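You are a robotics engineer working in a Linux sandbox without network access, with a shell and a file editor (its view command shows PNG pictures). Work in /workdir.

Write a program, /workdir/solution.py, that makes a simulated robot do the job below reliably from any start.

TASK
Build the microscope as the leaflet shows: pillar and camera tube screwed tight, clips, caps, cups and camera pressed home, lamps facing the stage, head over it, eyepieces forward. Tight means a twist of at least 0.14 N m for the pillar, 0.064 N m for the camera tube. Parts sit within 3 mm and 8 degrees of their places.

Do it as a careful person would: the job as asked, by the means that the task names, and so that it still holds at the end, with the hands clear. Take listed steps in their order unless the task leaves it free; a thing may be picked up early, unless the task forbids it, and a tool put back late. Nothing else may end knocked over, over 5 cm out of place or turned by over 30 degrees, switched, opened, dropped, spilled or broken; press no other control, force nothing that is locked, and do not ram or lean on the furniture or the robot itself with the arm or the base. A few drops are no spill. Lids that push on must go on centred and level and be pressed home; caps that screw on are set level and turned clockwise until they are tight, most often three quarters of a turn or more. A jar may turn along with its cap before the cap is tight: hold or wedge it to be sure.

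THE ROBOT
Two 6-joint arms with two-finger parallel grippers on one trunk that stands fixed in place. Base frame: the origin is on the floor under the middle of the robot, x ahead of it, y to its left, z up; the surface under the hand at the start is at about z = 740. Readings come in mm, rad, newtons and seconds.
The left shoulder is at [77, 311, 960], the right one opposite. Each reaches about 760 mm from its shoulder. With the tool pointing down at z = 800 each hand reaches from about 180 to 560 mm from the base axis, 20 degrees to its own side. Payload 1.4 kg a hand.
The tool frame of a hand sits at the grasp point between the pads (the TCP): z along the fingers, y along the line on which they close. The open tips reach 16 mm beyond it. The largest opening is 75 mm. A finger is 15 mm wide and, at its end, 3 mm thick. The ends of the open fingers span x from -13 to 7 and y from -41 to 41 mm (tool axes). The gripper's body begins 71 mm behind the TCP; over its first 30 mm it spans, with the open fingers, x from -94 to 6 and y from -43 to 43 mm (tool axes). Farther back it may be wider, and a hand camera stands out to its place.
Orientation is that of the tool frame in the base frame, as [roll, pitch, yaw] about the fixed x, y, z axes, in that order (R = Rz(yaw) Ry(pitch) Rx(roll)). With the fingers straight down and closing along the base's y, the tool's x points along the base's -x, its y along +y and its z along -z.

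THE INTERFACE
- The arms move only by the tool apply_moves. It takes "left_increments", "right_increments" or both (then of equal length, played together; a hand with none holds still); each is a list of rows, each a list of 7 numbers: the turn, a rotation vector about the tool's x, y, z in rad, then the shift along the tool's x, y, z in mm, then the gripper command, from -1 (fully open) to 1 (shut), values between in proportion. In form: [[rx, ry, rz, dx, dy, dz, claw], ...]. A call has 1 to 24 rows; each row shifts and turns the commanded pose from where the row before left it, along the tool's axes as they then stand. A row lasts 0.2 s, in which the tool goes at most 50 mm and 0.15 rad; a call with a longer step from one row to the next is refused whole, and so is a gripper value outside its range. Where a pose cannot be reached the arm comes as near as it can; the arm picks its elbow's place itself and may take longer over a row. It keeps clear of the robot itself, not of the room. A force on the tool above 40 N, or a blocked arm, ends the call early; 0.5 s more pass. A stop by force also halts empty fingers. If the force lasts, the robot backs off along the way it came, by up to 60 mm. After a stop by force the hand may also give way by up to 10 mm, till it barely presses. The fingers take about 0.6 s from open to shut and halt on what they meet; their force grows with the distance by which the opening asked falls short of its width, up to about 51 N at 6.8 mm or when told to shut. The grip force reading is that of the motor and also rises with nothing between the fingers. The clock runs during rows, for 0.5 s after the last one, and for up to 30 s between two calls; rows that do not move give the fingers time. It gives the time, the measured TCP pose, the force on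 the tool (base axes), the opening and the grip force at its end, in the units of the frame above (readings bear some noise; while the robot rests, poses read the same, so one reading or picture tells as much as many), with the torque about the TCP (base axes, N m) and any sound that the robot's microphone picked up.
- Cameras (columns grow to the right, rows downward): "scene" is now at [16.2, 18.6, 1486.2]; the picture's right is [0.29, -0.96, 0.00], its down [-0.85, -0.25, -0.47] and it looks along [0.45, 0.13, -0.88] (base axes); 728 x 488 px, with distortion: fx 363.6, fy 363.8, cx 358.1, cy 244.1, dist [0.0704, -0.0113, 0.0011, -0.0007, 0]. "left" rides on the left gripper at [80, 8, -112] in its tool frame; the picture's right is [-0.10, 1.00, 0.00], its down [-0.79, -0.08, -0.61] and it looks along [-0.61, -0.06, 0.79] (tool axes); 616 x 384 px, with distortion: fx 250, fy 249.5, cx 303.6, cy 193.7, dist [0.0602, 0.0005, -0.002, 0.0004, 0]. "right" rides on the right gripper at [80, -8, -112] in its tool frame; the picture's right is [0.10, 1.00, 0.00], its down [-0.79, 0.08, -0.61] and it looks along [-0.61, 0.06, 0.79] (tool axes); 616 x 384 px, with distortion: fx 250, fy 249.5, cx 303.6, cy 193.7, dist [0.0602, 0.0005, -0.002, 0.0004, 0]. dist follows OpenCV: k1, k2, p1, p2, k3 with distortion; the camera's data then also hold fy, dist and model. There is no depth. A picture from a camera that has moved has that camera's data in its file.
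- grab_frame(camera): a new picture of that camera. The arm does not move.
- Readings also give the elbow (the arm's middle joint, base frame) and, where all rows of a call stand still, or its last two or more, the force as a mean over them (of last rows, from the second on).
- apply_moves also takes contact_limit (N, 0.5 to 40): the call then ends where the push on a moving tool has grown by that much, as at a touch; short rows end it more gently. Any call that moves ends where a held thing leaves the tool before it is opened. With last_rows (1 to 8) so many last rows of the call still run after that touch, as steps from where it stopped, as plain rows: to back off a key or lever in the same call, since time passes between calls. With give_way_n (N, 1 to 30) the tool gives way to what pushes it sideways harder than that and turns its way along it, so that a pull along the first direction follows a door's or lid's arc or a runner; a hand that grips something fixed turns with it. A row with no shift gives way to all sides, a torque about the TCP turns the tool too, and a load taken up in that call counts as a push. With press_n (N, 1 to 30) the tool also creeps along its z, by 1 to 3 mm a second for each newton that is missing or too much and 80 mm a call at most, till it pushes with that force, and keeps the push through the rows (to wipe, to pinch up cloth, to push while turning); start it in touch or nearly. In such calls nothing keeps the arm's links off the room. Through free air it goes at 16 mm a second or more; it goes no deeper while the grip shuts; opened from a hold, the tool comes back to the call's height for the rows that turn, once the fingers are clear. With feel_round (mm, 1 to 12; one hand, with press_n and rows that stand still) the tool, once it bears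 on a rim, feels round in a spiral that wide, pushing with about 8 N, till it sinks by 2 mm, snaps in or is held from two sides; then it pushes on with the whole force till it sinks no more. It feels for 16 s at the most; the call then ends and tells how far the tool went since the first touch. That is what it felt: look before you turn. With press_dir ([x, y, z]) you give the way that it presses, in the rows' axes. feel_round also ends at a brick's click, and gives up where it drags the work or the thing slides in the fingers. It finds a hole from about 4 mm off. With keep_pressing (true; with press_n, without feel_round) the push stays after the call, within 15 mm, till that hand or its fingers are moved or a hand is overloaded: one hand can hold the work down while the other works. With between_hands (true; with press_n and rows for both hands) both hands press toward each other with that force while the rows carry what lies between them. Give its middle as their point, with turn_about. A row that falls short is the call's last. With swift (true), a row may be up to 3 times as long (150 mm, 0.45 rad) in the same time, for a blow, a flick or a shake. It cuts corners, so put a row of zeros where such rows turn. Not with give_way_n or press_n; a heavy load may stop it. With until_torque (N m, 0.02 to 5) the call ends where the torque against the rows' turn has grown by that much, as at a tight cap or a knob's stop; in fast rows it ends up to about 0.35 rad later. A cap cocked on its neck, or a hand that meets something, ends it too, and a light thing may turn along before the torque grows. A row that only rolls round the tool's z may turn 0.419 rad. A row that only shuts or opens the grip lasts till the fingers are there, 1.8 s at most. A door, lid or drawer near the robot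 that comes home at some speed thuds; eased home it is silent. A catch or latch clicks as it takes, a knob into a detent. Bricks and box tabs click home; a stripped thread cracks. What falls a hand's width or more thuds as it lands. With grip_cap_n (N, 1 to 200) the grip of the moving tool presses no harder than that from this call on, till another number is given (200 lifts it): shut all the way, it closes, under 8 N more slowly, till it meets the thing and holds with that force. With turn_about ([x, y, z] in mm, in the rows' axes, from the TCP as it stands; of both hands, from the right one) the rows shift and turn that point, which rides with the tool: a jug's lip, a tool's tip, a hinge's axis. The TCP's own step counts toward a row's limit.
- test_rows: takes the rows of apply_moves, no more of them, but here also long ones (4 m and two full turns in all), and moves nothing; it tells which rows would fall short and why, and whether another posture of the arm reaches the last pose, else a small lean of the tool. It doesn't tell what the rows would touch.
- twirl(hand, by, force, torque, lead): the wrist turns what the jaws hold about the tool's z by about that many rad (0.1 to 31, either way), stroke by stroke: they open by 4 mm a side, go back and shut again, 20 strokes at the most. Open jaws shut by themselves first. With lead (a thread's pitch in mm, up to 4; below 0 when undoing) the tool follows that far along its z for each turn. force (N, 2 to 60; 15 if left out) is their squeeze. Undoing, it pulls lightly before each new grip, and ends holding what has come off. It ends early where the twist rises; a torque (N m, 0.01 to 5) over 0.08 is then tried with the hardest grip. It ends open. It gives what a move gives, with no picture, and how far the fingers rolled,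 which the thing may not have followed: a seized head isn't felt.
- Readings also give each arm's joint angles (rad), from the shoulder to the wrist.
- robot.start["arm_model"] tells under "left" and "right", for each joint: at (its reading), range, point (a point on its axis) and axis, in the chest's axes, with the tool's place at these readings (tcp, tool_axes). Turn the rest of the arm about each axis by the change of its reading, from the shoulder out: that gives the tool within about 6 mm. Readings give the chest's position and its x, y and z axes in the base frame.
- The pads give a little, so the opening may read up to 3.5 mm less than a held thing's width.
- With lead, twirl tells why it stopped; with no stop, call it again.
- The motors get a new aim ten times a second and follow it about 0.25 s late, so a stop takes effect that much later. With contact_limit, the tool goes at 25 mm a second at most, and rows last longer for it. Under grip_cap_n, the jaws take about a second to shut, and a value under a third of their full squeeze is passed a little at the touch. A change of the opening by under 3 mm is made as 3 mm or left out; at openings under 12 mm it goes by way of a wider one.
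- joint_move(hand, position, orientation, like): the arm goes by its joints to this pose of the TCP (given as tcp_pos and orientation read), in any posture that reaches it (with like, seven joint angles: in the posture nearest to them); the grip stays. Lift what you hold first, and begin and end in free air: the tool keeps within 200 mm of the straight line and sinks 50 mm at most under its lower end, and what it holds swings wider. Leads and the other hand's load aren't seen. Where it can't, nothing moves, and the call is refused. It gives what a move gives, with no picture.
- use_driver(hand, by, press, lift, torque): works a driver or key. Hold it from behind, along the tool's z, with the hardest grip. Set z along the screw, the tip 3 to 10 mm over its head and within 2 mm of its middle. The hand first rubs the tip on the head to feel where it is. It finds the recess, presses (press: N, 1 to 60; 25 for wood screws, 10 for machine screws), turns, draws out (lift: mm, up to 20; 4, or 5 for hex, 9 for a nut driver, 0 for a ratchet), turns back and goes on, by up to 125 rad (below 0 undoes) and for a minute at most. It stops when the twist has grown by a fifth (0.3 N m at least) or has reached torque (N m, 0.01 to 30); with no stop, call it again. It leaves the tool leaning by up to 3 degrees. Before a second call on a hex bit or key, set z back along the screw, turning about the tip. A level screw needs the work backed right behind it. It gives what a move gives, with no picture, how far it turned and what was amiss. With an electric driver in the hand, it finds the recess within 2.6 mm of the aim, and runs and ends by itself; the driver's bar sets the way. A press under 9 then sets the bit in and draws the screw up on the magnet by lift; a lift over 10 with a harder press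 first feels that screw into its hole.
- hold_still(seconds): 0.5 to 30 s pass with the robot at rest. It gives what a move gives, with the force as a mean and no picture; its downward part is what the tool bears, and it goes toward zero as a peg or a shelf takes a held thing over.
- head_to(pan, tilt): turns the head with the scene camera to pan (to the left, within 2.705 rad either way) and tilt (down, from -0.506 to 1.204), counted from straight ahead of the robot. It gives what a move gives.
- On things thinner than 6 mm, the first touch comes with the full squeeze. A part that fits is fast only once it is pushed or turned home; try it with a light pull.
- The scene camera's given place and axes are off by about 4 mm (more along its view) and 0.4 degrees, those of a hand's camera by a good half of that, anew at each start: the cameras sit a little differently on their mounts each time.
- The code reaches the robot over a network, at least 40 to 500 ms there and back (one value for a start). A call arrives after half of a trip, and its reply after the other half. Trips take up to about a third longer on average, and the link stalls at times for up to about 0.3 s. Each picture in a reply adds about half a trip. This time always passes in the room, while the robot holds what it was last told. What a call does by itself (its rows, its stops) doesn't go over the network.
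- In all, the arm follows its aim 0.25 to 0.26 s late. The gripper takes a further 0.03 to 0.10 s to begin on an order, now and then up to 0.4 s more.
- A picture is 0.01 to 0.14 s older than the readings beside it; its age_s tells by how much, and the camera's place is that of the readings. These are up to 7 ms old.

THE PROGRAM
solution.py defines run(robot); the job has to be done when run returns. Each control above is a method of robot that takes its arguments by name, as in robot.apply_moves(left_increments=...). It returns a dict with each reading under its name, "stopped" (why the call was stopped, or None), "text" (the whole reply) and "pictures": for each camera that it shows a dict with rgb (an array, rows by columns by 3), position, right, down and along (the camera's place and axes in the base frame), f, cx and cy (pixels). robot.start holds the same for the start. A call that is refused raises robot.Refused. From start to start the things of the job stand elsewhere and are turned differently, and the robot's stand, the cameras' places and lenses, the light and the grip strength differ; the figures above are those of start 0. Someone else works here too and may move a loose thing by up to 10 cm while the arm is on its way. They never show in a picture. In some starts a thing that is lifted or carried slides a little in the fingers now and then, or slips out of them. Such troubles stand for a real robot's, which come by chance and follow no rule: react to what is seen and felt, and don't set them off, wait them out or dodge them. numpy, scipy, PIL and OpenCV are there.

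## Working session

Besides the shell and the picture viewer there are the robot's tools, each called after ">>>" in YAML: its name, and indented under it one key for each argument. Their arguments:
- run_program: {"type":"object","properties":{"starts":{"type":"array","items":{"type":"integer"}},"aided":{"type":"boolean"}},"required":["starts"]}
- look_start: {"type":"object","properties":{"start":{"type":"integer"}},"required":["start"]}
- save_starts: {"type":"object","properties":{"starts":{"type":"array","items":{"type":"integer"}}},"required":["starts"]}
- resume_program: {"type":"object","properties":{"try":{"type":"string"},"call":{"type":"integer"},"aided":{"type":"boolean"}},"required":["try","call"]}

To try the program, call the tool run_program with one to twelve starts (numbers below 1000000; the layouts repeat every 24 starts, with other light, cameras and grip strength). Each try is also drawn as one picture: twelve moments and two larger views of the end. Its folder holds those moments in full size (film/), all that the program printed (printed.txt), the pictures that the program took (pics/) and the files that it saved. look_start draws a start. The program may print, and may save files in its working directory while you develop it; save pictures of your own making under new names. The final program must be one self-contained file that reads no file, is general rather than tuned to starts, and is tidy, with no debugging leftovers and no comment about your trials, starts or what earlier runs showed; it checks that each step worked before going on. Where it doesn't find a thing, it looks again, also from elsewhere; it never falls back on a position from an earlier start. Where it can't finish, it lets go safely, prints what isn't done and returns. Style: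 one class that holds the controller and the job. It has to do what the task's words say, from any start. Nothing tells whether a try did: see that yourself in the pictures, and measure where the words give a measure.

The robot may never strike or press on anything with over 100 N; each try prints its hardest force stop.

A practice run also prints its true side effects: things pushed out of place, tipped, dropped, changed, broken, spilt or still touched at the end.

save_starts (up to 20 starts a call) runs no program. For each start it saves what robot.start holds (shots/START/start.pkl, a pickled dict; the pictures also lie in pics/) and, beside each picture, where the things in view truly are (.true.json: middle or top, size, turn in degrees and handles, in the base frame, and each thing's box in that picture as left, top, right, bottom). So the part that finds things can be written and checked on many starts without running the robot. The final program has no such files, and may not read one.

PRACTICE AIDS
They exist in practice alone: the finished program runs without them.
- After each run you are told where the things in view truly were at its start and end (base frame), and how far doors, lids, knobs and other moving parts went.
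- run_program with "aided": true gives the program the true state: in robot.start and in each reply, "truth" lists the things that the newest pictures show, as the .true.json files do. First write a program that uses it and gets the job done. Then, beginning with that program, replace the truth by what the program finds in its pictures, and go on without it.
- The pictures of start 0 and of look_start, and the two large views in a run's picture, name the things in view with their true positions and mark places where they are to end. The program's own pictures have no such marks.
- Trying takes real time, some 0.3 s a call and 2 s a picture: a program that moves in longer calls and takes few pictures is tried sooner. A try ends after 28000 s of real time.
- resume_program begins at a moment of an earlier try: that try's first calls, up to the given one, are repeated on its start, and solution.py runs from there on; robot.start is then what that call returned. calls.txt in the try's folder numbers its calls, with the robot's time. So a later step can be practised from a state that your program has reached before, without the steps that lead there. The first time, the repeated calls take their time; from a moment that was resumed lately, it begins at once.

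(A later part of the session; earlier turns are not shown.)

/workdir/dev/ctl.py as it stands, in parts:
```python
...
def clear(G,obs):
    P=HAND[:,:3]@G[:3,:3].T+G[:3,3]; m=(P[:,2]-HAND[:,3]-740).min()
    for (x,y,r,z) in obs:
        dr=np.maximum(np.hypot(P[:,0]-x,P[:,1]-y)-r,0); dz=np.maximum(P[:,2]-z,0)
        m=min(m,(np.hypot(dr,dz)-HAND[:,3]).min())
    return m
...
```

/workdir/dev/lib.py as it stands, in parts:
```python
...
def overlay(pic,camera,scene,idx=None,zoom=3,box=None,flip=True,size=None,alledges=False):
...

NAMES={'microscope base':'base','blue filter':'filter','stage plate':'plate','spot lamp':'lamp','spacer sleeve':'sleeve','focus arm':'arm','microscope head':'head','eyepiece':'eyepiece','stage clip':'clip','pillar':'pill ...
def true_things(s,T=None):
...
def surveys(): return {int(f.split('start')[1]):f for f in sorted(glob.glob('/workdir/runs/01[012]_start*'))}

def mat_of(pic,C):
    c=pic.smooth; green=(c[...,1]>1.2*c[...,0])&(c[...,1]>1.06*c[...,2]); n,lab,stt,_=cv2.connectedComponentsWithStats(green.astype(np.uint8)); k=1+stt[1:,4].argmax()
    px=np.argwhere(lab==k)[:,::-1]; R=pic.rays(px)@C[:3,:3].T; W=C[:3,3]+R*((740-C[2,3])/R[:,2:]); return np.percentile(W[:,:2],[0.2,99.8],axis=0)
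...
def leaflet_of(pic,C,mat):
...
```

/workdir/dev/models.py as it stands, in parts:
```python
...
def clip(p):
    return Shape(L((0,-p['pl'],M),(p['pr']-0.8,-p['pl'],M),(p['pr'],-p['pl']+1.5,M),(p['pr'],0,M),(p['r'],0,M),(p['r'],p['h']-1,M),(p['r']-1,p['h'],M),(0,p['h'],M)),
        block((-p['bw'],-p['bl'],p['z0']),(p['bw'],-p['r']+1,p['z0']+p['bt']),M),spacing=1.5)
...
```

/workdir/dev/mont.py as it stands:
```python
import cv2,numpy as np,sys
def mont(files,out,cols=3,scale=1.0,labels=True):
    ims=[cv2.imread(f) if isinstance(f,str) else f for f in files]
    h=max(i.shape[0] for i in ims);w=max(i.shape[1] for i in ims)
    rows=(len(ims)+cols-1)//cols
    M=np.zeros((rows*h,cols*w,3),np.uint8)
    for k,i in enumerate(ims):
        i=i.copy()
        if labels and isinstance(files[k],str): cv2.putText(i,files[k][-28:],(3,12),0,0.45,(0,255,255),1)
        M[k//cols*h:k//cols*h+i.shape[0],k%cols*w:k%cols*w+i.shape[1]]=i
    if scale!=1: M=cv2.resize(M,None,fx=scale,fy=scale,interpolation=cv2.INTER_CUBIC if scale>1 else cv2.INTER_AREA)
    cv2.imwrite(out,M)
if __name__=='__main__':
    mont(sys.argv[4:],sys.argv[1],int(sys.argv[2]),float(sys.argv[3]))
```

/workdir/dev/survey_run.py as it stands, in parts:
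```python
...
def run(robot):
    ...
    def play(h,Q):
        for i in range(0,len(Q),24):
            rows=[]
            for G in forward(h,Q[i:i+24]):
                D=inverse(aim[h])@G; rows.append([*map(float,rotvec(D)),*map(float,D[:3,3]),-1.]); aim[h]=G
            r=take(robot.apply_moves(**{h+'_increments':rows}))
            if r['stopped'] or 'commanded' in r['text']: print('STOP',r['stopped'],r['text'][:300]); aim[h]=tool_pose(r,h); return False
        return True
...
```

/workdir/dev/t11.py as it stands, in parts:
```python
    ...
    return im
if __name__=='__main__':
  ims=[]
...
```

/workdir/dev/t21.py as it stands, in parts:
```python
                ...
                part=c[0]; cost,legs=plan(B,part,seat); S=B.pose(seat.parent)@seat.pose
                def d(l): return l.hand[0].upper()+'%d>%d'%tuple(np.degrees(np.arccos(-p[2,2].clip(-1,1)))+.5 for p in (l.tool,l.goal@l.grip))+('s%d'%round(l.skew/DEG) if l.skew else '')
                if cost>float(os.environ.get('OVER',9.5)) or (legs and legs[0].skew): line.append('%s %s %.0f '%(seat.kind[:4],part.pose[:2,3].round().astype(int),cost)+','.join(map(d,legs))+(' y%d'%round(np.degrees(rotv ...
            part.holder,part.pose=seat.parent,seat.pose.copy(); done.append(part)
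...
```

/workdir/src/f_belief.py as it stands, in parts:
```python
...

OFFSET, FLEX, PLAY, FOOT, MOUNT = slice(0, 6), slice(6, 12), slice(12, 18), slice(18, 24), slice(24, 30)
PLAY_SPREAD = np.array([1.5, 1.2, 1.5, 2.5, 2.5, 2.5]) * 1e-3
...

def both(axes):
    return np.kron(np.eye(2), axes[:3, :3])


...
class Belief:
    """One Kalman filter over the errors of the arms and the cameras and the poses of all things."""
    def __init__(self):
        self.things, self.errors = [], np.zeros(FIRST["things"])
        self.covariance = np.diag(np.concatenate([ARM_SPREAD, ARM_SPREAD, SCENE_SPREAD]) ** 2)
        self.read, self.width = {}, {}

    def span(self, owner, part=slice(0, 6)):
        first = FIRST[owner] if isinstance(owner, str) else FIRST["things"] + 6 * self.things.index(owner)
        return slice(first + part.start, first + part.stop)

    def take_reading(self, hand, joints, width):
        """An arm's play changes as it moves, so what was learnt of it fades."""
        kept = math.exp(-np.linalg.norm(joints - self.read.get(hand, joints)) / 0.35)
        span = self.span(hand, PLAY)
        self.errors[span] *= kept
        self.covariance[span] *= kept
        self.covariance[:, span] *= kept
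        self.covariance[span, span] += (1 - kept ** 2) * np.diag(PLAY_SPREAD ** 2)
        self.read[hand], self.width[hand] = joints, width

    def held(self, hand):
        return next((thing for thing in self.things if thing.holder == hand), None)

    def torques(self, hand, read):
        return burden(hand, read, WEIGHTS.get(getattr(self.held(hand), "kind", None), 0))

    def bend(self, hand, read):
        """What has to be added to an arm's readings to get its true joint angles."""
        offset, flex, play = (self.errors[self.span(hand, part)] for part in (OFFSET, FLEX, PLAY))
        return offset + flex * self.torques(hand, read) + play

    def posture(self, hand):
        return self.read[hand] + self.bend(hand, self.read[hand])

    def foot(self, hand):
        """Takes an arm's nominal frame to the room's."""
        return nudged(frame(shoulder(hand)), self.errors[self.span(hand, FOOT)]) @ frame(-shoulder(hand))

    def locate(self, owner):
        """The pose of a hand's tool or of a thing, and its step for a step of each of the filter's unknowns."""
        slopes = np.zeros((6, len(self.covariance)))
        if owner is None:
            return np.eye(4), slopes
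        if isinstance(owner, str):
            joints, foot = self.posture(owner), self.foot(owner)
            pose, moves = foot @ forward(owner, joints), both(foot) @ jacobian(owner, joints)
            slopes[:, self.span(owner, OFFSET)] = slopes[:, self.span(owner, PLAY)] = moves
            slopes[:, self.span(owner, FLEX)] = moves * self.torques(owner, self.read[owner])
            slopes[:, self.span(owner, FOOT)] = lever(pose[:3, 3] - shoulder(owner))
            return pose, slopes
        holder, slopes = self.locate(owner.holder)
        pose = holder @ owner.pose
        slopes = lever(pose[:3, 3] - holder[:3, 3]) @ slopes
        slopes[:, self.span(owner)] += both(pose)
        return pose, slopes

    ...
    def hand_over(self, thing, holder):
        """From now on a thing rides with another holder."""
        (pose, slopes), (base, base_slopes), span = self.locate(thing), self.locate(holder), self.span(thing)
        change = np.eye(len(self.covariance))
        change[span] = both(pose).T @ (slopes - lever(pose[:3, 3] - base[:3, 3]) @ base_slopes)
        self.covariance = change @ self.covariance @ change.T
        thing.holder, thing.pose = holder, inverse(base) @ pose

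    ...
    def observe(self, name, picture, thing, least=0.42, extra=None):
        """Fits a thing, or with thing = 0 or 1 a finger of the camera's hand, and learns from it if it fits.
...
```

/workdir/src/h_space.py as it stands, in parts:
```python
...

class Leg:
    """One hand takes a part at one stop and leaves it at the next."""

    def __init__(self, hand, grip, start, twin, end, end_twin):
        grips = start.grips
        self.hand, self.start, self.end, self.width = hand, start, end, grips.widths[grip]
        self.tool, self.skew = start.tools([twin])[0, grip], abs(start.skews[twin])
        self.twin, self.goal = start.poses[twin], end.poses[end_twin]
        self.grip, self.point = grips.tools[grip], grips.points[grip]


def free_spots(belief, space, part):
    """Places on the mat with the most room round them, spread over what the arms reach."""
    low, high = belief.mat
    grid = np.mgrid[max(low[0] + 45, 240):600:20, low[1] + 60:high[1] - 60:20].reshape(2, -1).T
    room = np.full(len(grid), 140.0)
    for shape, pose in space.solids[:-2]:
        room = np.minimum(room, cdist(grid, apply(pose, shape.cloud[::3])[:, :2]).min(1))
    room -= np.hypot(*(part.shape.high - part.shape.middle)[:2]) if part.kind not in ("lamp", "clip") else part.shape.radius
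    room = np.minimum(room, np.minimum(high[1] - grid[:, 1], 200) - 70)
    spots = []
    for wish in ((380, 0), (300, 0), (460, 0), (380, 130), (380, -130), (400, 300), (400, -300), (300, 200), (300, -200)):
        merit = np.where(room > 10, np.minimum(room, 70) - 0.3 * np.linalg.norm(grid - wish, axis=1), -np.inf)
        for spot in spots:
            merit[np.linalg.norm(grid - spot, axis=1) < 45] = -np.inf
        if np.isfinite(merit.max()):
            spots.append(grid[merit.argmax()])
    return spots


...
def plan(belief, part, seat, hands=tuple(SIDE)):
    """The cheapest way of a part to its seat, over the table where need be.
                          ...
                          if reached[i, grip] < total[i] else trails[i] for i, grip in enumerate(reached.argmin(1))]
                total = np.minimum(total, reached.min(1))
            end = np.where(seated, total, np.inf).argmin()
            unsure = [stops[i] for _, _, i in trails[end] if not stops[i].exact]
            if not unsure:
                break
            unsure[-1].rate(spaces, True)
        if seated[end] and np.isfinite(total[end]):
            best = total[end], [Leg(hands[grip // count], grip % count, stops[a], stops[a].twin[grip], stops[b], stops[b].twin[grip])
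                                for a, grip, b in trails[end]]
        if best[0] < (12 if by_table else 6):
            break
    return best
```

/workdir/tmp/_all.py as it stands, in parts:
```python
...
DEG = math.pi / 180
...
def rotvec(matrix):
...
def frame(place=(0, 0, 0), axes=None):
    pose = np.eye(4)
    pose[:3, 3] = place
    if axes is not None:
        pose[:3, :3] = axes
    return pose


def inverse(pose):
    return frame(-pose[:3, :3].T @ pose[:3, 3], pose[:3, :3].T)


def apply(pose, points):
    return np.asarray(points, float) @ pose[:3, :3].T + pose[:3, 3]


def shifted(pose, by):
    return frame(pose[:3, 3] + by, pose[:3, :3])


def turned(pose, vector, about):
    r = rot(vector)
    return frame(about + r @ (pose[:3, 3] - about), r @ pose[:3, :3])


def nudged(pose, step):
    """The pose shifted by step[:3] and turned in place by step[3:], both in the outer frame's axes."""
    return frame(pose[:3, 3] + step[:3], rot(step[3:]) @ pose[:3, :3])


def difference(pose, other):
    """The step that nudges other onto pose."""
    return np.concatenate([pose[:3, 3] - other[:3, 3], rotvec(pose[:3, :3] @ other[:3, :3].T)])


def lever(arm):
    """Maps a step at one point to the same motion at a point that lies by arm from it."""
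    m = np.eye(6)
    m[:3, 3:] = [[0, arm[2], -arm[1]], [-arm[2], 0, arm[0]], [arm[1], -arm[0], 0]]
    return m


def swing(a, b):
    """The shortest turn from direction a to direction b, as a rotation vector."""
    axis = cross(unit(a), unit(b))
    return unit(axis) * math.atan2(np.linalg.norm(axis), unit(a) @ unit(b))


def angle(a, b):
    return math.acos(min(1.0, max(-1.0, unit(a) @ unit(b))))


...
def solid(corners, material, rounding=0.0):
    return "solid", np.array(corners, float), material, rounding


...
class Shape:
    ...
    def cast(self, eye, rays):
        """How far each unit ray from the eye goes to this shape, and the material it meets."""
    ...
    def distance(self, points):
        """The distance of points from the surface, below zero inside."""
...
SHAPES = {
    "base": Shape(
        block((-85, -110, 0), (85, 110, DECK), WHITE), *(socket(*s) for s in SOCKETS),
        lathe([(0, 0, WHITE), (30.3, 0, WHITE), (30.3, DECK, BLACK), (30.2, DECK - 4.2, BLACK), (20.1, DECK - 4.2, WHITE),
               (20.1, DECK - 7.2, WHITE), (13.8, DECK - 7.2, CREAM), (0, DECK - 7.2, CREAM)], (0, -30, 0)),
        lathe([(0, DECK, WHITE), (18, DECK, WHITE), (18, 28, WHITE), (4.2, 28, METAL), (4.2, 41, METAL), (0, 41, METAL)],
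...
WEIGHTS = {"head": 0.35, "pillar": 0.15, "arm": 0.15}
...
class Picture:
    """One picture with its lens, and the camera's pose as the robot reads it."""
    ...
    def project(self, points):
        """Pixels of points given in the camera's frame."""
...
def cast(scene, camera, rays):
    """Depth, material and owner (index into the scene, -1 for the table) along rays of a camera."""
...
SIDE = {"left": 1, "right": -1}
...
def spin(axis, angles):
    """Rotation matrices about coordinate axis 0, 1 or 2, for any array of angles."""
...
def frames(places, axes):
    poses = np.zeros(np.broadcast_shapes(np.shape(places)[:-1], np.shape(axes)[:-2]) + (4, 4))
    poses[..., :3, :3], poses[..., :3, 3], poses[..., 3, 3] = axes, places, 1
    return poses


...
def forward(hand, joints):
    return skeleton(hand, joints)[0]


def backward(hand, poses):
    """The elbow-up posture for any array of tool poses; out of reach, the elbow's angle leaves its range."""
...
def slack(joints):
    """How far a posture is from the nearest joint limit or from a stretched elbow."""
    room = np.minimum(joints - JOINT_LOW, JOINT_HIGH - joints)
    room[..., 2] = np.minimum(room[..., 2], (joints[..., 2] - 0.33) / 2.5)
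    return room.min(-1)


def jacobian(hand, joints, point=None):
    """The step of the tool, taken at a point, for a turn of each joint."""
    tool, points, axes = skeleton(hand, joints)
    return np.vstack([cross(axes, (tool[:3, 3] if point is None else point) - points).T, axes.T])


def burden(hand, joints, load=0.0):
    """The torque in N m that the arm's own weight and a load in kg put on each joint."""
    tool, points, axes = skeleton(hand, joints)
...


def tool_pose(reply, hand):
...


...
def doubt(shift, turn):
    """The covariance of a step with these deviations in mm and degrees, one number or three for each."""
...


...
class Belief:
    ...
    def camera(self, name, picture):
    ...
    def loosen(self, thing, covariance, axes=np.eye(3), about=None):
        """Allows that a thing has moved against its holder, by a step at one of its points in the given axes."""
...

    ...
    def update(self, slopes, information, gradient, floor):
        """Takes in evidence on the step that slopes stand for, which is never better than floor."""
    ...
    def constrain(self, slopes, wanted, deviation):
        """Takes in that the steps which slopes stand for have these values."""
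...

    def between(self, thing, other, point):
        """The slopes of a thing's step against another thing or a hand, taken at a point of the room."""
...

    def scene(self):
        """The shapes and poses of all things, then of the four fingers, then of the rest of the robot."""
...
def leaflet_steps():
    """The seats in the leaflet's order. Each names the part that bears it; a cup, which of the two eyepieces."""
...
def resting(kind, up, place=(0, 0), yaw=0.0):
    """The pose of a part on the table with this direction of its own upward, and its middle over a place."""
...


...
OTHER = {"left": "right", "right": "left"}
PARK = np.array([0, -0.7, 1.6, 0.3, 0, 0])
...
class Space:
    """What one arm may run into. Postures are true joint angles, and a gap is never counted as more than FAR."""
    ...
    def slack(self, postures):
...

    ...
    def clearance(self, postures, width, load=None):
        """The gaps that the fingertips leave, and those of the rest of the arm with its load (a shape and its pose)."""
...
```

```bash
cd /workdir && python - <<'EOF'
s=open('src/f_belief.py').read()
a=s.index("OFFSET, FLEX"); b=s.index("def both")
s=s[:a]+'''OFFSET, FLEX, LASH, PLAY, FOOT, MOUNT = (slice(i, i + 6) for i in range(0, 36, 6))
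PLAY_SPREAD = np.array([0.8, 0.9, 1.2, 2, 2, 2]) * 1e-3
ARM_ERRORS = np.concatenate([np.zeros(6), [0, 0.8, 0.3, 7.4, 9, 0], [-1.5, -0.5, -0.1, -0.5, 0, -1], np.zeros(18)]) * 1e-3
ARM_SPREAD = np.concatenate([[0.02, 0.02, 0.02, 0.05, 0.03, 0.04], [0, 0.001, 0.002, 0.005, 0.007, 0], np.full(6, 0.001),
                             PLAY_SPREAD, [14, 10, 8, 0.004, 0.006, 0.004], [1.8, 1.8, 2.5, 0.004, 0.004, 0.004]])
SCENE_SPREAD = np.array([4, 4, 7, 0.008, 0.008, 0.008])
FIRST = {"left": 0, "right": 36, "scene": 72, "things": 78}


'''+s[b:]
s=s.replace('self.things, self.errors = [], np.zeros(FIRST["things"])','self.things, self.errors = [], np.concatenate([ARM_ERRORS, ARM_ERRORS, np.zeros(6)])')
s=s.replace("self.read, self.width = {}, {}","self.read, self.width, self.mat = {}, {}, None\n        self.way, self.push = ({hand: np.zeros(6) for hand in SIDE} for _ in range(2))")
s=s.replace("        self.read[hand], self.width[hand] = joints, width","        self.way[hand] = np.clip(self.way[hand] + (joints - self.read.get(hand, joints)) / 0.0015, -1, 1)\n        self.read[hand], self.width[hand] = joints, width")
s=s.replace('''        return burden(hand, read, WEIGHTS.get(getattr(self.held(hand), "kind", None), 0))
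''','''        """What weighs on an arm's joints: itself, its load and the push that it gives."""
        return burden(hand, read, self.load(hand)) - self.push[hand]

    def load(self, hand):
        return sum(WEIGHTS.get(thing.kind, 0) for thing in self.things if thing.holder == hand)
''')
s=s.replace('''        offset, flex, play = (self.errors[self.span(hand, part)] for part in (OFFSET, FLEX, PLAY))
        return offset + flex * self.torques(hand, read) + play''','''        offset, flex, lash, play = (self.errors[self.span(hand, part)] for part in (OFFSET, FLEX, LASH, PLAY))
        return offset + flex * self.torques(hand, read) + lash * self.way[hand] + play''')
s=s.replace("            slopes[:, self.span(owner, FOOT)] =","            slopes[:, self.span(owner, LASH)] = moves * self.way[owner]\n            slopes[:, self.span(owner, FOOT)] =")
open('src/f_belief.py','w').write(s)
EOF
cat > src/k_control.py <<'EOF'
# ---------------------------------------------------------------- the controller and the job

STIFFNESS = np.array([80, 78, 80, 20, 10, 10.0])
FRICTION = np.array([4.5, 12, 10, 7, 6, 6]) * 1e-3
SQUEEZE = {"filter": 12, "plate": 15, "clip": 30, "lamp": 30, "cap": 30, "cup": 7, "eyepiece": 30, "sleeve": 25, "tube": 30}


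class Trouble(Exception):
    """A step has not worked."""


class Builder:
    """Builds the microscope."""

    def __init__(self, robot):
        self.robot, self.belief = robot, Belief()
        self.aim = {hand: tool_pose(robot.start, hand) for hand in SIDE}
        self.claw = {hand: -1.0 for hand in SIDE}
        self.sag = {hand: np.array([0, 4, -7, 0, 0, 0]) * 1e-3 for hand in SIDE}
        self.friction = {hand: FRICTION.copy() for hand in SIDE}
        self.steps = leaflet_steps()
        self.take(robot.start)

    # ------------------------------------------------------------ moving the arms

    def take(self, reply):
        self.reply = reply
        for hand in SIDE:
            self.belief.take_reading(hand, backward(hand, tool_pose(reply, hand)), reply[hand + "_width"])

    def play(self, hand, aims, **options):
        """Commands one posture after another, counted as the joints read."""
        rows, last = [], self.aim[hand]
        for aim in forward(hand, aims):
            step = difference(aim, last)
            count = int(max(np.linalg.norm(step[:3]) / 48, np.linalg.norm(step[3:]) / 0.14)) + 1
            rows += [nudged(last, step * (i + 1) / count) for i in range(count)]
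            last = aim
        for first in range(0, len(rows), 24):
            poses = [self.aim[hand]] + rows[first:first + 24]
            steps = [inverse(a) @ b for a, b in zip(poses, poses[1:])]
            increments = [[*rotvec(step).tolist(), *step[:3, 3].tolist(), self.claw[hand]] for step in steps]
            self.take(self.robot.apply_moves(**{hand + "_increments": increments}, **options))
            self.aim[hand] = poses[-1]
            if self.reply["stopped"] or "commanded pose" in self.reply["text"]:
                self.aim[hand], self.belief.push[hand] = tool_pose(self.reply, hand), np.zeros(6)
                raise Trouble(f"the {hand} arm stopped: {self.reply['stopped'] or 'out of reach'}")

    def lead(self, hand, read):
        """By how much the command has to lead an arm's joints for its weight and its load."""
        return self.sag[hand] + (burden(hand, read) - burden(hand, read, self.belief.load(hand))) / STIFFNESS

    def follow(self, hand, path, speed=36, learn=True):
        """Eases the joints through these readings, with the command ahead by what friction will hold back."""
        start, friction = self.belief.read[hand], self.friction[hand]
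        path = np.vstack([start, path])
        path = np.vstack([start] + [np.linspace(a, b, 2 + int(np.abs(b - a).max() / 0.1))[1:] for a, b in zip(path, path[1:])])
        tools = forward(hand, path)
        steps = np.array([difference(b, a) for a, b in zip(tools, tools[1:])])
        far = np.maximum(np.linalg.norm(steps[:, :3], axis=1), 330 * np.linalg.norm(steps[:, 3:], axis=1)) + 1e-6
        rows = far.sum() / speed
        count = math.ceil(min(rows + 5, 4 + 6 * rows))
        tick = np.arange(count) + 1.0
        pace = np.minimum(1, np.minimum(tick / 3, ((count + 1 - tick) / 5) ** 1.6))
        marks, along = np.cumsum(pace) / pace.sum() * far.sum(), np.append(0, np.cumsum(far))
        wanted = np.column_stack([np.interp(marks, along, joint) for joint in path.T])
        lead, end_lead = self.lead(hand, start), self.lead(hand, path[-1])
        lag = backward(hand, self.aim[hand]) - start - lead - self.belief.push[hand] / STIFFNESS
        way, aims = np.clip(lag / friction, -1, 1), []
        for i, (before, row) in enumerate(zip(np.vstack([start, wanted]), wanted)):
            coming = wanted[min(i + 2, count - 1)] - before
            way = np.where(np.abs(coming) > 0.0015, np.clip(way + np.sign(coming), -1, 1), way)
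            aims.append(row + lead + (end_lead - lead) * marks[i] / marks[-1] + friction * way)
        self.belief.push[hand] = np.zeros(6)
        self.play(hand, np.array(aims))
        if learn:
            miss = np.clip(path[-1] - self.belief.read[hand], -0.012, 0.012) * (np.abs(wanted[-1] - wanted[count // 2]) > 0.008)
            self.sag[hand] = self.sag[hand] + 0.45 * miss
            self.friction[hand] = np.clip(friction + 0.15 * miss * way, 0.4 * FRICTION, 2 * FRICTION)

    def reading(self, hand, tool):
        """What an arm's joints read when its tool truly has this pose."""
        joints = backward(hand, inverse(self.belief.foot(hand)) @ tool)
        return joints - self.belief.bend(hand, joints - self.belief.bend(hand, joints))

    def load(self, hand):
        part = self.belief.held(hand)
        return part and (part.shape, part.pose)

    def travel(self, hand, posture):
        """Goes to a posture by a way that is free."""
        belief = self.belief
        route = Space(belief, hand).route(belief.posture(hand), posture, belief.width[hand], self.load(hand))
        if route is None:
            raise Trouble(f"the {hand} arm finds no free way")
        self.follow(hand, [joints - belief.bend(hand, joints) for joints in route], 36 if belief.held(hand) is None else 28)

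    def go(self, hand, tool):
        self.travel(hand, Space(self.belief, hand).postures(tool))

    def slide(self, hand, tool, speed=8, learn=True):
        """Takes the tool to a pose along a straight line."""
        start = self.belief.pose(hand)
        step = difference(tool, start)
        shares = np.linspace(0, 1, 2 + int(np.linalg.norm(step[:3]) / 15))[1:]
        path = np.array([self.reading(hand, nudged(start, share * step)) for share in shares])
        if slack(path).min() < -0.02:
            raise Trouble(f"the {hand} arm cannot reach")
        self.follow(hand, path, speed, learn)

    def settle(self, hand, tool, point=None, loose=None, tolerance=0.8):
        """Brings a point that rides with the tool to where it is at this pose, less exactly along the loose direction.

        The last millimetres are left to the wrist, and to the joints that friction lets go on the way they went."""
        point = tool[:3, 3] if point is None else point
        weigh = np.eye(6) * [1, 1, 1, 55, 55, 55]
        if loose is not None:
            weigh[:3, :3] -= 0.75 * np.outer(loose, loose)
        for _ in range(7):
            read, friction = self.belief.read[hand], self.friction[hand]
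            moves = weigh @ both(self.belief.foot(hand)) @ lever(point - tool[:3, 3]) @ jacobian(hand, self.belief.posture(hand))
            miss = weigh @ lever(point - tool[:3, 3]) @ difference(tool, self.belief.pose(hand))
            if np.linalg.norm(miss[:3]) < tolerance and np.linalg.norm(miss[3:]) < 1.1 * tolerance:
                break
            aim = backward(hand, self.aim[hand])
            way = np.clip((aim - read - self.lead(hand, read)) / friction, -1, 1)
            jump = np.linalg.norm(moves, axis=0) * friction * 0.2
            choices = []
            for free in (np.array([*arm, 1, 1, 1], bool) for arm in np.ndindex(2, 2, 2)):
                turn = np.zeros(6)
                turn[free] = np.linalg.lstsq(moves[:, free], miss, rcond=None)[0]
                risk = (jump * free * np.where(turn * way > 0, 0.7, 1.5))
                choices.append((np.sum((moves @ turn - miss) ** 2) + risk @ risk, turn))
            turn = min(choices, key=lambda choice: choice[0])[1]
            turn *= np.abs(turn) * np.linalg.norm(moves, axis=0) > 0.25
            back = np.sign(turn) * friction * np.maximum(0.7 - way * np.sign(turn), 0)
            self.play(hand, np.array([aim + back + share * turn for share in (0.3, 0.7, 1, 1)]))
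        return (lever(point - tool[:3, 3]) @ difference(tool, self.belief.pose(hand)))

    def bear(self, hand, path, point, forces):
        """Runs through tool poses while a point that rides with the tool pushes with these forces, one for each."""
        inside, aims = apply(inverse(self.belief.pose(hand)), point), []
        self.belief.push[hand], old = np.zeros(6), self.belief.push[hand]
        flex = self.belief.errors[self.belief.span(hand, FLEX)]
        for tool, force in zip(path, forces):
            read = self.reading(hand, tool)
            push = jacobian(hand, read, apply(forward(hand, read), inside))[:3].T @ force * 1e-3
            aims.append(read + self.lead(hand, read) + push * (1 / STIFFNESS + flex))
        self.belief.push[hand] = push
        self.play(hand, np.array(aims))

    def open(self, hand, width):
        self.claw[hand] = 1 - 2 * min(width, 75) / 75
        self.play(hand, np.tile(backward(hand, self.aim[hand]), (3, 1)))

    def shut(self, hand, force):
        self.claw[hand] = 1.0
        self.play(hand, np.tile(backward(hand, self.aim[hand]), (3, 1)), grip_cap_n=force)
        return self.belief.width[hand]

    def park(self, hand):
        if np.abs(self.belief.read[hand] - PARK).max() > 0.2:
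            self.travel(hand, PARK)

EOF
cat > src/l_seeing.py <<'EOF'
    # ------------------------------------------------------------ looking

    def look(self, name, *first):
        """Takes a picture and fits all that it shows, these things first. Gives each thing's share of found edges."""
        belief = self.belief
        self.picture = picture = Picture(self.robot.grab_frame(camera=name)["pictures"][name])
        for finger in (0, 1) if name in SIDE and not belief.held(name) else ():
            belief.observe(name, picture, finger)
        order = sorted(belief.things, key=lambda thing: (thing.kind != "base", "tray" in thing.kind, -thing.shape.radius))
        order = [thing for thing in order if thing.kind != "leaflet" and thing not in first]
        return {thing: belief.observe(name, picture, thing) for thing in [*first, *order]}

    def vantage(self, hand, target, distance, lowest=35, avoid=()):
        """Brings a hand's camera to where it sees a point from about this far, from a side that it has not yet had."""
        belief, count = self.belief, 3000
        space, random = Space(belief, hand), np.random.default_rng(len(avoid))
        far, rise = distance * random.uniform(0.8, 1.7, count), random.uniform(lowest, 90, count) * DEG
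        sight = spin(2, random.uniform(-math.pi, math.pi, count)) @ spin(1, math.pi / 2 + rise)
        axes, eyes = sight @ spin(2, random.uniform(-math.pi, math.pi, count)) @ spin(1, 15 * DEG), target - far[:, None] * sight[..., 2]
        postures = space.postures(frames(eyes - axes @ [80, 0, -112], axes))
        merit = -np.abs(np.log(far / distance)) * 3 - 0.15 * np.linalg.norm(postures - belief.posture(hand), axis=1)
        if len(avoid):
            merit += np.minimum(cdist(postures, avoid).min(1), 1)
        order = [i for i in np.argsort(-merit) if space.slack(postures[i]) > 0.15][:150]
        solids = [solid for solid in space.solids if solid[0].distance(apply(inverse(solid[1]), [target]))[0] > 6]
        for i in np.array(order)[np.minimum(*space.clearance(postures[order], 75, self.load(hand))) > 24] if order else ():
            if cast(solids, frame(eyes[i]), sight[i, :, 2][None])[0][0] > far[i] - 8:
                if space.route(belief.posture(hand), postures[i], belief.width[hand], self.load(hand)):
                    self.travel(hand, postures[i])
                    return postures[i]
        return None

EOF
cat > src/m_job.py <<'EOF'
    # ------------------------------------------------------------ taking and leaving parts

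    def grasp(self, part, leg):
        """Takes a part with a leg's grip, after a close look at it."""
        belief, hand = self.belief, leg.hand
        relative = inverse(belief.pose(part)) @ leg.tool
        self.park(OTHER[hand])
        self.open(hand, leg.width + leg.start.spare)
        self.go(hand, leg.tool @ frame(-35 * Z))
        self.look(hand, part)
        self.slide(hand, belief.pose(part) @ relative @ frame(-12 * Z))
        self.settle(hand, belief.pose(part) @ relative @ frame(-12 * Z), loose=leg.tool[:3, 2], tolerance=1.5)
        self.look(hand, part)
        tool = belief.pose(part) @ relative
        self.slide(hand, tool, 4)
        self.note("grasp miss", self.settle(hand, tool))
        before = belief.pose(part)
        width = self.shut(hand, SQUEEZE.get(part.kind, 50))
        self.note("width", width, leg.width)
        if not -4.5 < width - leg.width < 3:
            raise Trouble(f"the {part.kind} is not in the grip")
        self.hold(part, leg)

    def hold(self, part, leg):
        """From now on a part rides with the hand whose fingers have shut on it and lined it up."""
        belief, hand = self.belief, leg.hand
        tool, pose = belief.pose(hand), belief.pose(part)
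        twin = inverse(leg.tool) @ leg.twin
        point = apply(inverse(part_twin := pose), apply(tool, apply(inverse(leg.grip), leg.point)))
        belief.hand_over(part, hand)

    def note(self, *words):
        pass

EOF
cat > dev/t25.py <<'EOF'
from lib import *
import re
L=[e for f in surveys().values() for e in pickle.load(open(f+'/log.pkl','rb')) if e['tag']=='move']
print(len(L))
for j in range(6):
    A=[];y=[]
    for e in L:
        if abs(e['goal'][j]-e['q0'][j])>0.03 and abs(e['aim'][j]-e['q'][j])<0.06:
            t=burden(e['h'],e['q'])[j]; w=e['w'][j]; A.append([1,t,w,w*abs(t)]); y.append(1e3*(e['aim'][j]-e['q'][j]))
    A=np.array(A);y=np.array(y); x=np.linalg.lstsq(A,y,rcond=None)[0]; print(j,x,'res',(y-A@x).std().round(1),'tau',np.percentile(A[:,1],[5,50,95]))
EOF
python dev/t25.py; cat runs/012_start23/calls.txt | sed -n '1,6p' | cut -c1-200
```

```text
504
0 [0.66 0.   4.35 0.  ] res 8.8 tau [0. 0. 0.]
1 [ 0.65 -0.29  4.24  1.07] res 4.7 tau [-0.67  8.71 11.42]
2 [-1.62  0.22 -5.67  2.57] res 8.0 tau [4.55 5.2  5.68]
3 [-0.41 -0.13  5.53  2.95] res 5.6 tau [-0.16  0.41  1.49]
4 [ 0.18 -4.59  6.06  8.88] res 7.6 tau [-0.21  0.    0.28]
5 [ -0.04 -20.16   7.36   5.97] res 5.1 tau [-0.04 -0.    0.03]
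1 5.4 s apply_moves
2 6.3 s apply_moves
3 11.7 s apply_moves
4 11.8 s grab_frame
5 17.2 s apply_moves
6 20.2 s apply_moves
```

```bash
cd /workdir && python - <<'EOF'
s=open('src/k_control.py').read()
s=s.replace("FRICTION = np.array([4.5, 12, 10, 7, 6, 6]) * 1e-3","FRICTION = np.array([4.3, 4.3, 4.3, 5.5, 6, 6.5]) * 1e-3")
s=s.replace("self.friction = {hand: FRICTION.copy() for hand in SIDE}","self.drag = {hand: np.ones(6) for hand in SIDE}")
s=s.replace('''    def follow(self''','''    def friction(self, hand, read):
        """By how much friction holds an arm's joints back from their command."""
        return self.drag[hand] * (FRICTION + 0.08 * np.abs(self.belief.torques(hand, read)) / STIFFNESS)

    def follow(self''')
s=s.replace("        start, friction = self.belief.read[hand], self.friction[hand]\n","        start, friction = self.belief.read[hand], self.friction(hand, path[-1])\n")
s=s.replace("self.friction[hand] = np.clip(friction + 0.15 * miss * way, 0.4 * FRICTION, 2 * FRICTION)","self.drag[hand] = np.clip(self.drag[hand] + 0.15 * miss * way / friction, 0.4, 2)")
s=s.replace("read, friction = self.belief.read[hand], self.friction[hand]","read, friction = self.belief.read[hand], self.friction(hand, self.belief.read[hand])")
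s=s.replace("        self.belief.push[hand], old = np.zeros(6), self.belief.push[hand]\n","        self.belief.push[hand] = np.zeros(6)\n")
s=s.replace("np.array([0, 4, -7, 0, 0, 0]) * 1e-3","np.zeros(6)")
open('src/k_control.py','w').write(s)
s=open('src/h_space.py').read()
a=s.index("class Leg"); b=s.index("def free_spots")
s=s[:a]+'''class Leg:
    """One hand takes a part at one stop and leaves it at the next. The tool's pose as it comes (take), once the part
    has lined up (grip) and the pinched point count from the part, whose pose is this one at first and goal at last."""

    def __init__(self, hand, grip, pose, start, twin, end, end_twin):
        grips, own = start.grips, inverse(pose) @ start.poses[twin]
        self.hand, self.start, self.end, self.width = hand, start, end, grips.widths[grip]
        self.take, self.grip = inverse(pose) @ start.tools([twin])[0, grip], own @ grips.tools[grip]
        self.point, self.goal = apply(own, grips.points[grip]), end.poses[end_twin] @ inverse(own)


'''+s[b:]
s=s.replace('''[Leg(hands[grip // count], grip % count, stops[a], stops[a].twin[grip], stops[b], stops[b].twin[grip])
                                for a, grip, b in trails[end]]''','''[Leg(hands[grip // count], grip % count, stops[a].poses[0] if a else pose, stops[a], stops[a].twin[grip],
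                                    stops[b], stops[b].twin[grip]) for a, grip, b in trails[end]]''')
open('src/h_space.py','w').write(s)
s=open('dev/t21.py').read()
s=s.replace("(l.tool,l.goal@l.grip))+('s%d'%round(l.skew/DEG) if l.skew else '')","((part.pose if l is legs[0] else l.start.poses[0])@l.take,l.goal@l.grip))").replace(" or (legs and legs[0].skew)","")
open('dev/t21.py','w').write(s)
EOF
cat > src/m_job.py <<'EOF'
    # ------------------------------------------------------------ taking and leaving parts

    def grasp(self, part, leg):
        """Takes a part with a leg's grip, after a close look at it."""
        belief, hand = self.belief, leg.hand
        self.park(OTHER[hand])
        self.open(hand, leg.width + leg.start.spare)
        self.go(hand, belief.pose(part) @ leg.take @ frame(-35 * Z))
        self.note("look far", self.look(hand, part)[part])
        self.slide(hand, belief.pose(part) @ leg.take @ frame(-14 * Z))
        self.note("look near", self.look(hand, part)[part])
        tool = belief.pose(part) @ leg.take
        self.slide(hand, tool, 4)
        self.note("grasp miss", self.settle(hand, tool))
        width = self.shut(hand, SQUEEZE.get(part.kind, 50))
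        self.note("width", width, leg.width)
        if not -4.5 < width - leg.width < 3:
            raise Trouble(f"the {part.kind} is not in the grip")
        self.hold(part, leg)

    def hold(self, part, leg):
        """From now on a part rides with the hand whose fingers have shut on it and lined it up."""
        belief, hand = self.belief, leg.hand
        belief.hand_over(part, hand)
        part.pose = turned(part.pose, swing(part.pose[:3, :3] @ leg.grip[:3, 1], Y), apply(part.pose, leg.point))
        part.pose = shifted(part.pose, -apply(part.pose, leg.point)[1] * Y)
        tool = belief.pose(hand)
        belief.loosen(part, doubt((0.5, 20, 0.5), (20, 2, 20)), tool[:3, :3], leg.point)
        slopes = both(tool).T @ belief.between(part, hand, apply(belief.pose(part), leg.point))
        belief.constrain(slopes[[1, 3, 5]], np.zeros(3), np.array([0.3, 0.012, 0.012]))
        belief.loosen(part, doubt(0.1, (0.1, 0.1, 3)), belief.pose(part)[:3, :3], leg.point)

    def let_go(self, part, leg, holder):
        """Opens the fingers and draws them back."""
        belief, hand = self.belief, leg.hand
        belief.hand_over(part, holder)
        self.open(hand, leg.width + leg.end.spare)
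        self.slide(hand, belief.pose(hand) @ frame(-35 * Z), learn=False)

    def set_down(self, part, leg):
        belief, hand = self.belief, leg.hand
        self.go(hand, shifted(leg.goal, 22 * Z) @ inverse(part.pose))
        self.note("look held", self.look(hand, part)[part])
        self.slide(hand, shifted(leg.goal, 4 * Z) @ inverse(part.pose))
        self.settle(hand, shifted(leg.goal, 4 * Z) @ inverse(part.pose), tolerance=1.5)
        self.slide(hand, shifted(leg.goal, -1.5 * Z) @ inverse(part.pose), 3, False)
        self.note("down", difference(belief.pose(part), leg.goal))
        self.let_go(part, leg, None)
        belief.loosen(part, doubt((2, 2, 1), (3, 3, 4)))
        self.note("look left", self.look(hand, part)[part])

    def insert(self, part, leg, seat):
        belief, hand = self.belief, leg.hand
        place = inverse(belief.pose(seat.parent)) @ leg.goal
        axis = (belief.pose(seat.parent) @ seat.pose)[:3, 2]
        entry = seat.entry - seat.drop

        def tool(height):
            return shifted(belief.pose(seat.parent) @ place, height * axis) @ inverse(part.pose)

        def tip(height):
            return apply(belief.pose(seat.parent) @ seat.pose, (part.shape.low[2] + seat.drop + height) * Z)

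        def miss():
            return lever(tip(0) - tool(0)[:3, 3]) @ difference(belief.pose(hand), tool(0))

        def height():
            return miss()[:3] @ axis

        self.go(hand, tool(entry + 14))
        shares = self.look(hand, part, seat.parent)
        self.note("look hover", shares[part], shares[seat.parent], "in hand", difference(inverse(part.pose), leg.grip))
        self.slide(hand, tool(entry + 4), 4)
        shares = self.look(hand, part, seat.parent)
        self.note("look low", shares[part], shares[seat.parent], miss())
        self.note("settled", self.settle(hand, tool(entry + 3), tip(entry + 3), axis, 0.6))
        self.slide(hand, tool(max(entry - 4, -1)), 2, False)
        self.note("entered", entry, miss())
        if seat.drop:
            return
        if entry > 25:
            self.slide(hand, tool(3), 6, False)
            self.note("slid", miss())
        for force in (2, 3, 3) + ((6, 10, 15, 20, 25, 30, 3) if seat.fit == "press" else ()):
            now, before = height(), np.linalg.norm(self.force) if force != 2 else 0
            self.force = force
            self.bear(hand, [tool(now)] * 4, apply(belief.pose(part), leg.point), -np.linspace(before, force, 5)[1:, None] * axis)
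            self.note("force", force, miss(), np.array(self.reply[hand + "_wrist_force"]), self.sound())
        self.bear(hand, [tool(height())] * 3, apply(belief.pose(part), leg.point), np.zeros((3, 3)))
        shares = self.look(hand, part, seat.parent)
        self.note("look in", shares[part], shares[seat.parent], miss())

    def fit(self, seat, part):
        belief = self.belief
        while True:
            cost, legs = plan(belief, part, seat)
            self.note("plan", part.kind, cost, [(leg.hand, np.degrees(angle((leg.goal @ leg.grip)[:3, 2], -Z))) for leg in legs])
            if not legs:
                raise Trouble("no plan")
            leg = legs[0]
            self.grasp(part, leg)
            self.slide(leg.hand, shifted(belief.pose(leg.hand), leg.start.out))
            self.note("look lifted", self.look(leg.hand, part)[part])
            if leg.end.seated:
                break
            self.set_down(part, leg)
        self.insert(part, leg, seat)
        self.let_go(part, leg, seat.parent)
        belief.loosen(part, doubt(1.5, 2))
        self.note("look after", self.look(leg.hand, part)[part], difference(part.pose, seat.pose)[:3], angle(part.pose[:3, 2], seat.pose[:3, 2]) / DEG)
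        seat.part, part.seat = part, seat

    def note(self, *words):
        pass

EOF
cat > dev/harness.py <<'EOF'
import sys,os,glob,json,pickle,time,importlib.util,traceback
os.environ['OMP_NUM_THREADS']=os.environ['OPENBLAS_NUM_THREADS']='1'
import numpy as np, cv2
cv2.setNumThreads(1)
def load():
    src=''.join(open(f).read() for f in sorted(glob.glob('/workdir/src/[a-z]_*.py')))
    open('prog.py','w').write(src); spec=importlib.util.spec_from_file_location('prog',os.path.abspath('prog.py')); m=importlib.util.module_from_spec(spec); sys.modules['prog']=m; spec.loader.exec_module(m); return m
P=load(); np.set_printoptions(precision=1,suppress=True,linewidth=220)
class Tap:
    def __init__(s,robot): s.r=robot; s.n=0; s.start=robot.start; s.Refused=robot.Refused; s.sounds=[]
    def __getattr__(s,k):
        f=getattr(s.r,k)
        def g(**kw):
            s.n+=1; r=f(**kw)
            for l in r['text'].split('\n'):
                if any(w in l.lower() for w in('sound','click','thud','crack','hear')): s.sounds.append(l); LOG.write('   SOUND %d %s\n'%(s.n,l))
            if r.get('stopped'): LOG.write('   STOP %d %s\n'%(s.n,r['stopped']))
            return r
        return g
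LOG=open('log.txt','w',buffering=1); os.makedirs('seen',exist_ok=True)
def fmt(w):
    if isinstance(w,np.ndarray) and w.shape==(6,): return '[%.1f %.1f %.1f|%.1f %.1f %.1f]'%(*w[:3],*np.degrees(w[3:]))
    if isinstance(w,(float,np.floating)): return '%.2f'%w
    if isinstance(w,(list,tuple)): return '('+' '.join(map(fmt,w))+')'
    return str(w)
SH={id(v):k for k,v in P.SHAPES.items()}
def dump(obj,f):
    p=pickle.Pickler(open(f,'wb')); p.persistent_id=lambda o:SH.get(id(o)) if isinstance(o,P.Shape) else None; p.dump(obj)
def undump(f):
    u=pickle.Unpickler(open(f,'rb')); u.persistent_load=lambda k:P.SHAPES[k]; return u.load()
class Dev(P.Builder):
    def note(s,*w): LOG.write('%d '%s.robot.n+' '.join(map(fmt,w))+'\n')
    def sound(s): x=s.robot.sounds[:]; s.robot.sounds.clear(); return x or ''
    def look(s,name,*a,**k):
        before=pickle.loads(pickle.dumps((s.belief.errors,)))
        r=super().look(name,*a,**k); dump((name,s.picture.rgb,s.picture.lens,s.picture.distortion,s.picture.read,s.belief),'seen/%d.pkl'%s.robot.n); return r
    def save(s,tag):
        dump((s.robot.n,{k:v for k,v in s.__dict__.items() if k not in('robot','picture','reply')}),'state_%d.pkl'%s.robot.n); s.note('== SAVED',tag,'cpu %.0f'%time.process_time())
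    def restore(s,f):
        s.robot.n,d=undump(f); s.__dict__.update(d); s.take(s.robot.start)
    def from_truth(s):
        sys.path.insert(0,'/workdir/dev'); import lib
        S=int(os.getcwd().split('start')[-1].split('_')[0])%24; B=s.belief
        for h in P.SIDE: s.follow(h,[P.PARK])
        pic=P.Picture(s.robot.grab_frame(camera='scene')['pictures']['scene']); B.mat=lib.mat_of(pic,pic.read)
        for k,p,ex in lib.true_things(S):
            B.add(k,p,P.doubt((3,3,0.05),(0.02,0.02,1)) if k=='base' else P.doubt((3,3,0.5),(0.3,0.3,2)) if 'tray' in k else P.doubt((3,3,0.7),(1,1,4)) if ex else P.doubt((4,4,4),(10,10,8)))
        for xy in CUPS.get(S,()): B.add('cup',P.resting('cup',P.Z,np.array(xy,float)),P.doubt((5,5,0.5),(1,1,1)))
        B.add('leaflet',lib.leaflet_of(pic,pic.read,B.mat)[0],P.doubt(1,1)); s.look('scene')
        base=B.things[0].pose[:3,3]; lo,hi=B.mat
        for h in P.SIDE:
            far=hi[1]-170 if h=='left' else lo[1]+170; done=[]
            for t in (base,[lo[0]+120,far,740],[lo[0]+330,far,740],base):
                q=s.vantage(h,np.array(t,float),280,45,done)
                if q is not None: done.append(q); s.look(h)
            s.park(h)
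        s.save('survey')
CUPS={}
EOF
cat > solution.py <<'EOF'
exec(open('/workdir/dev/harness.py').read())
def run(robot):
    b=Dev(Tap(robot)); b.from_truth(); B=b.belief
    try:
        for group in b.steps[:3]:
            for i,seat in enumerate(group):
                ps=[t for t in B.things if t.kind==seat.on]; seat.parent=ps[i%len(ps)]
                b.fit(seat,[t for t in B.things if t.kind==seat.kind and not t.seat][0]); b.save(seat.kind)
    except Exception: LOG.write(traceback.format_exc())
EOF
```

```text
(no output)
```

>>> run_program:
  starts: [1]

```text
start 1: the program ran to its end; ended at 221 s after 115 calls; force stops 0; side effects: ms arm is still touched; picture: runs/013_start1/film.png
truly, at the start (base frame, mm): microscope base middle [477.0, 32.0, 760.0], turned -85.0 degrees; blue filter middle [314.0, 437.0, 755.0], turned -90.0 degrees; stage plate middle [314.0, 357.0, 756.0], turned -90.0 degrees; spot lamp middle [406.0, 304.0, 749.0], turned -136.0 degrees; spot lamp middle [217.0, 173.0, 748.0], turned -2.0 degrees; spacer sleeve middle [581.0, 160.0, 775.0], turned 168.0 degrees; focus arm middle [528.0, 301.0, 763.0], turned -126.0 degrees; microscope head middle [501.0, -168.0, 811.0], turned -90.0 degrees; eyepiece middle [292.0, -184.0, 763.0], turned 124.0 degrees; eyepiece middle [290.0, 53.0, 763.0], turned -174.0 degrees; stage clip middle [501.0, 416.0, 745.0], turned -33.0 degrees; stage clip middle [365.0, 263.0, 750.0], turned -153.0 degrees; pillar middle [519.0, -268.0, 824.0], turned -90.0 degrees; pillar cap middle [379.0, -164.0, 748.0], turned -174.0 degrees; camera tube middle [307.0, -98.0, 755.0], turned 133.0 degrees; microscope camera middle [370.0, -222.0, 758.0], turned 128.0 degrees
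truly, at the end (base frame, mm): microscope base middle [477.0, 32.0, 760.0], turned -85.0 degrees; stage plate middle [447.0, 30.0, 763.0], turned -71.0 degrees; spot lamp middle [406.0, 304.0, 749.0], turned -136.0 degrees; spot lamp middle [217.0, 173.0, 748.0], turned -2.0 degrees; spacer sleeve middle [581.0, 160.0, 775.0], turned 168.0 degrees; focus arm middle [526.0, 302.0, 763.0], turned -126.0 degrees; microscope head middle [501.0, -168.0, 811.0], turned -90.0 degrees; eyepiece middle [292.0, -184.0, 763.0], turned 124.0 degrees; eyepiece middle [290.0, 53.0, 763.0], turned -174.0 degrees; stage clip middle [476.0, 436.0, 745.0], turned 8.0 degrees; stage clip middle [365.0, 263.0, 750.0], turned -153.0 degrees; pillar middle [519.0, -268.0, 824.0], turned -90.0 degrees; pillar cap middle [379.0, -164.0, 748.0], turned -174.0 degrees; camera tube middle [307.0, -98.0, 755.0], turned 133.0 degrees; microscope camera middle [370.0, -222.0, 758.0], turned 128.0 degrees; eye cup middle [434.0, -375.0, 747.0], turned 177.0 degrees
```

```bash
cd /workdir && cat $(ls -d runs/* | tail -1)/log.txt
```

```text
22 == SAVED survey cpu 2
22 plan filter 1.66 ((left 37.50))
26 look far 0.80
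28 look near 0.80
34 grasp miss [0.3 -0.2 -0.1|-0.3 -0.5 -0.4]
35 width 39.10 40.00
37 look lifted 0.81
40 look hover 0.66 0.78 in hand [-0.1 -0.4 -0.2|1.0 0.1 0.0]
42 look low 0.74 0.80 [1.0 -0.8 9.6|0.5 -0.2 -0.1]
47 settled [-0.2 0.0 2.1|0.3 0.2 -0.0]
48 entered 5.00 [1.5 0.0 2.4|-0.2 -0.3 0.1]
51 look after 0.84 [0.93 1.86 4.53] 2.23
51 == SAVED filter cpu 3
51 plan plate 1.66 ((left 30.01))
54 look far 0.65
56 look near 0.65
62 grasp miss [-0.2 -0.1 -0.2|-0.1 0.4 0.0]
63 width 58.30 60.00
65 look lifted 0.77
67 look hover 0.75 0.76 in hand [-0.5 -0.2 -0.3|0.3 -0.3 0.0]
69 look low 0.68 0.78 [0.2 -1.6 5.9|-0.4 -0.0 0.0]
72 settled [0.4 0.2 0.6|0.2 0.2 -0.1]
73 entered 0.80 [-0.3 -0.3 0.8|-0.0 -0.2 -0.2]
76 look after 0.86 [-0.2   0.01  3.65] 0.83
76 == SAVED plate cpu 4
76 plan clip 9.05 ((left 30.00) (left 60.00))
79 look far 0.70
81 look near 0.63
89 grasp miss [-1.2 -0.1 -1.0|0.6 -0.2 0.0]
90 width 9.60 11.00
92 look lifted 0.72
94 look held 0.72
97 down [2.5 1.7 0.5|0.1 -0.3 0.3]
100 look left 0.68
100 plan clip 5.51 ((left 59.99))
104 look far 0.79
106 look near 0.76
114 grasp miss [-3.5 0.6 -3.3|0.1 0.7 0.2]
115 width 0.00 11.00
Traceback (most recent call last):
  File "solution.py", line 8, in run
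    b.fit(seat,[t for t in B.things if t.kind==seat.kind and not t.seat][0]); b.save(seat.kind)
    ~~~~~^^^^^^^^^^^^^^^^^^^^^^^^^^^^^^^^^^^^^^^^^^^^^^^^^^^^^^^^^^^^^^^^^^^
  File "/workdir/runs/013_start1/prog.py", line 1538, in fit
    self.grasp(part, leg)
    ~~~~~~~~~~^^^^^^^^^^^
  File "/workdir/runs/013_start1/prog.py", line 1455, in grasp
    raise Trouble(f"the {part.kind} is not in the grip")
prog.Trouble: the clip is not in the grip
```

```bash
cd /workdir && cat > dev/show.py <<'EOF'
"show.py RUN call[:kind] ... -> tmp/m.png (crops round the kind, or whole)"
import sys,os,glob,pickle,importlib.util
from lib import *
import lib; sys.modules['prog']=lib
def undump(f):
    u=pickle.Unpickler(open(f,'rb')); u.persistent_load=lambda k:SHAPES[k]; return u.load()
def seen(run,n):
    name,rgb,K,D,read,B=undump(f'{run}/seen/{n}.pkl'); p=Picture(dict(rgb=rgb,f=K[0,0],fy=K[1,1],cx=K[0,2],cy=K[1,2],dist=D,position=read[:3,3],right=read[:3,0],down=read[:3,1],along=read[:3,2])); return name,p,B
def rundir(a): return sorted(glob.glob('/workdir/runs/*'))[-1] if a=='-' else glob.glob('/workdir/runs/*'+a)[-1]
if __name__=='__main__':
    run=rundir(sys.argv[1]); ims=[]; S=int(os.environ.get('S',330))
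    for a in sys.argv[2:]:
        n,_,k=a.partition(':'); name,p,B=seen(run,n); C=B.camera(name,p)[0]; sc=B.scene(); raw=k.endswith('!'); k=k.rstrip('!'); z=1
        if '*' in k: k,z=k.split('*'); z=float(z)
        if k:
            ts=[t for t in B.things if t.kind==k]; c=apply(B.pose(name),np.zeros(3)) if name in SIDE else C[:3,3]; t=min(ts,key=lambda t:np.linalg.norm(B.pose(t)[:3,3]-c))
            m=apply(inverse(C)@B.pose(t),t.shape.middle); u=p.project(m); r=z*(t.shape.radius+14)*p.lens[0,0]/m[2]; box=(u[0]-r,u[1]-r,u[0]+r,u[1]+r)
            im=overlay(p,C,sc,[] if raw else range(len(B.things)),zoom=S/2/r,box=box,flip=name!='scene')
        else: im=overlay(p,C,sc,[] if raw else range(len(B.things)),zoom=1,flip=name!='scene')
        cv2.putText(im,n,(3,14),0,0.5,(0,255,255),1); ims.append(im)
    mont(ims,'/workdir/tmp/m.png',min(len(ims),int(os.environ.get('C',4))))
EOF
python dev/show.py - 42:filter! 51:filter! 51:filter 76:plate! 81:clip 100:clip 104:clip*3 106:clip*3; ls runs/013_start1 runs/013_start1/film
```

```text
runs/013_start1:
__pycache__
calls.txt
film
film.png
log.txt
pics
printed.txt
prog.py
seen
solution.py
state_22.pkl
state_51.pkl
state_76.pkl

runs/013_start1/film:
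00_0s.png
01_11s.png
02_17s.png
03_37s.png
04_64s.png
05_82s.png
06_93s.png
07_113s.png
08_135s.png
09_165s.png
10_186s.png
11_221s.png
```

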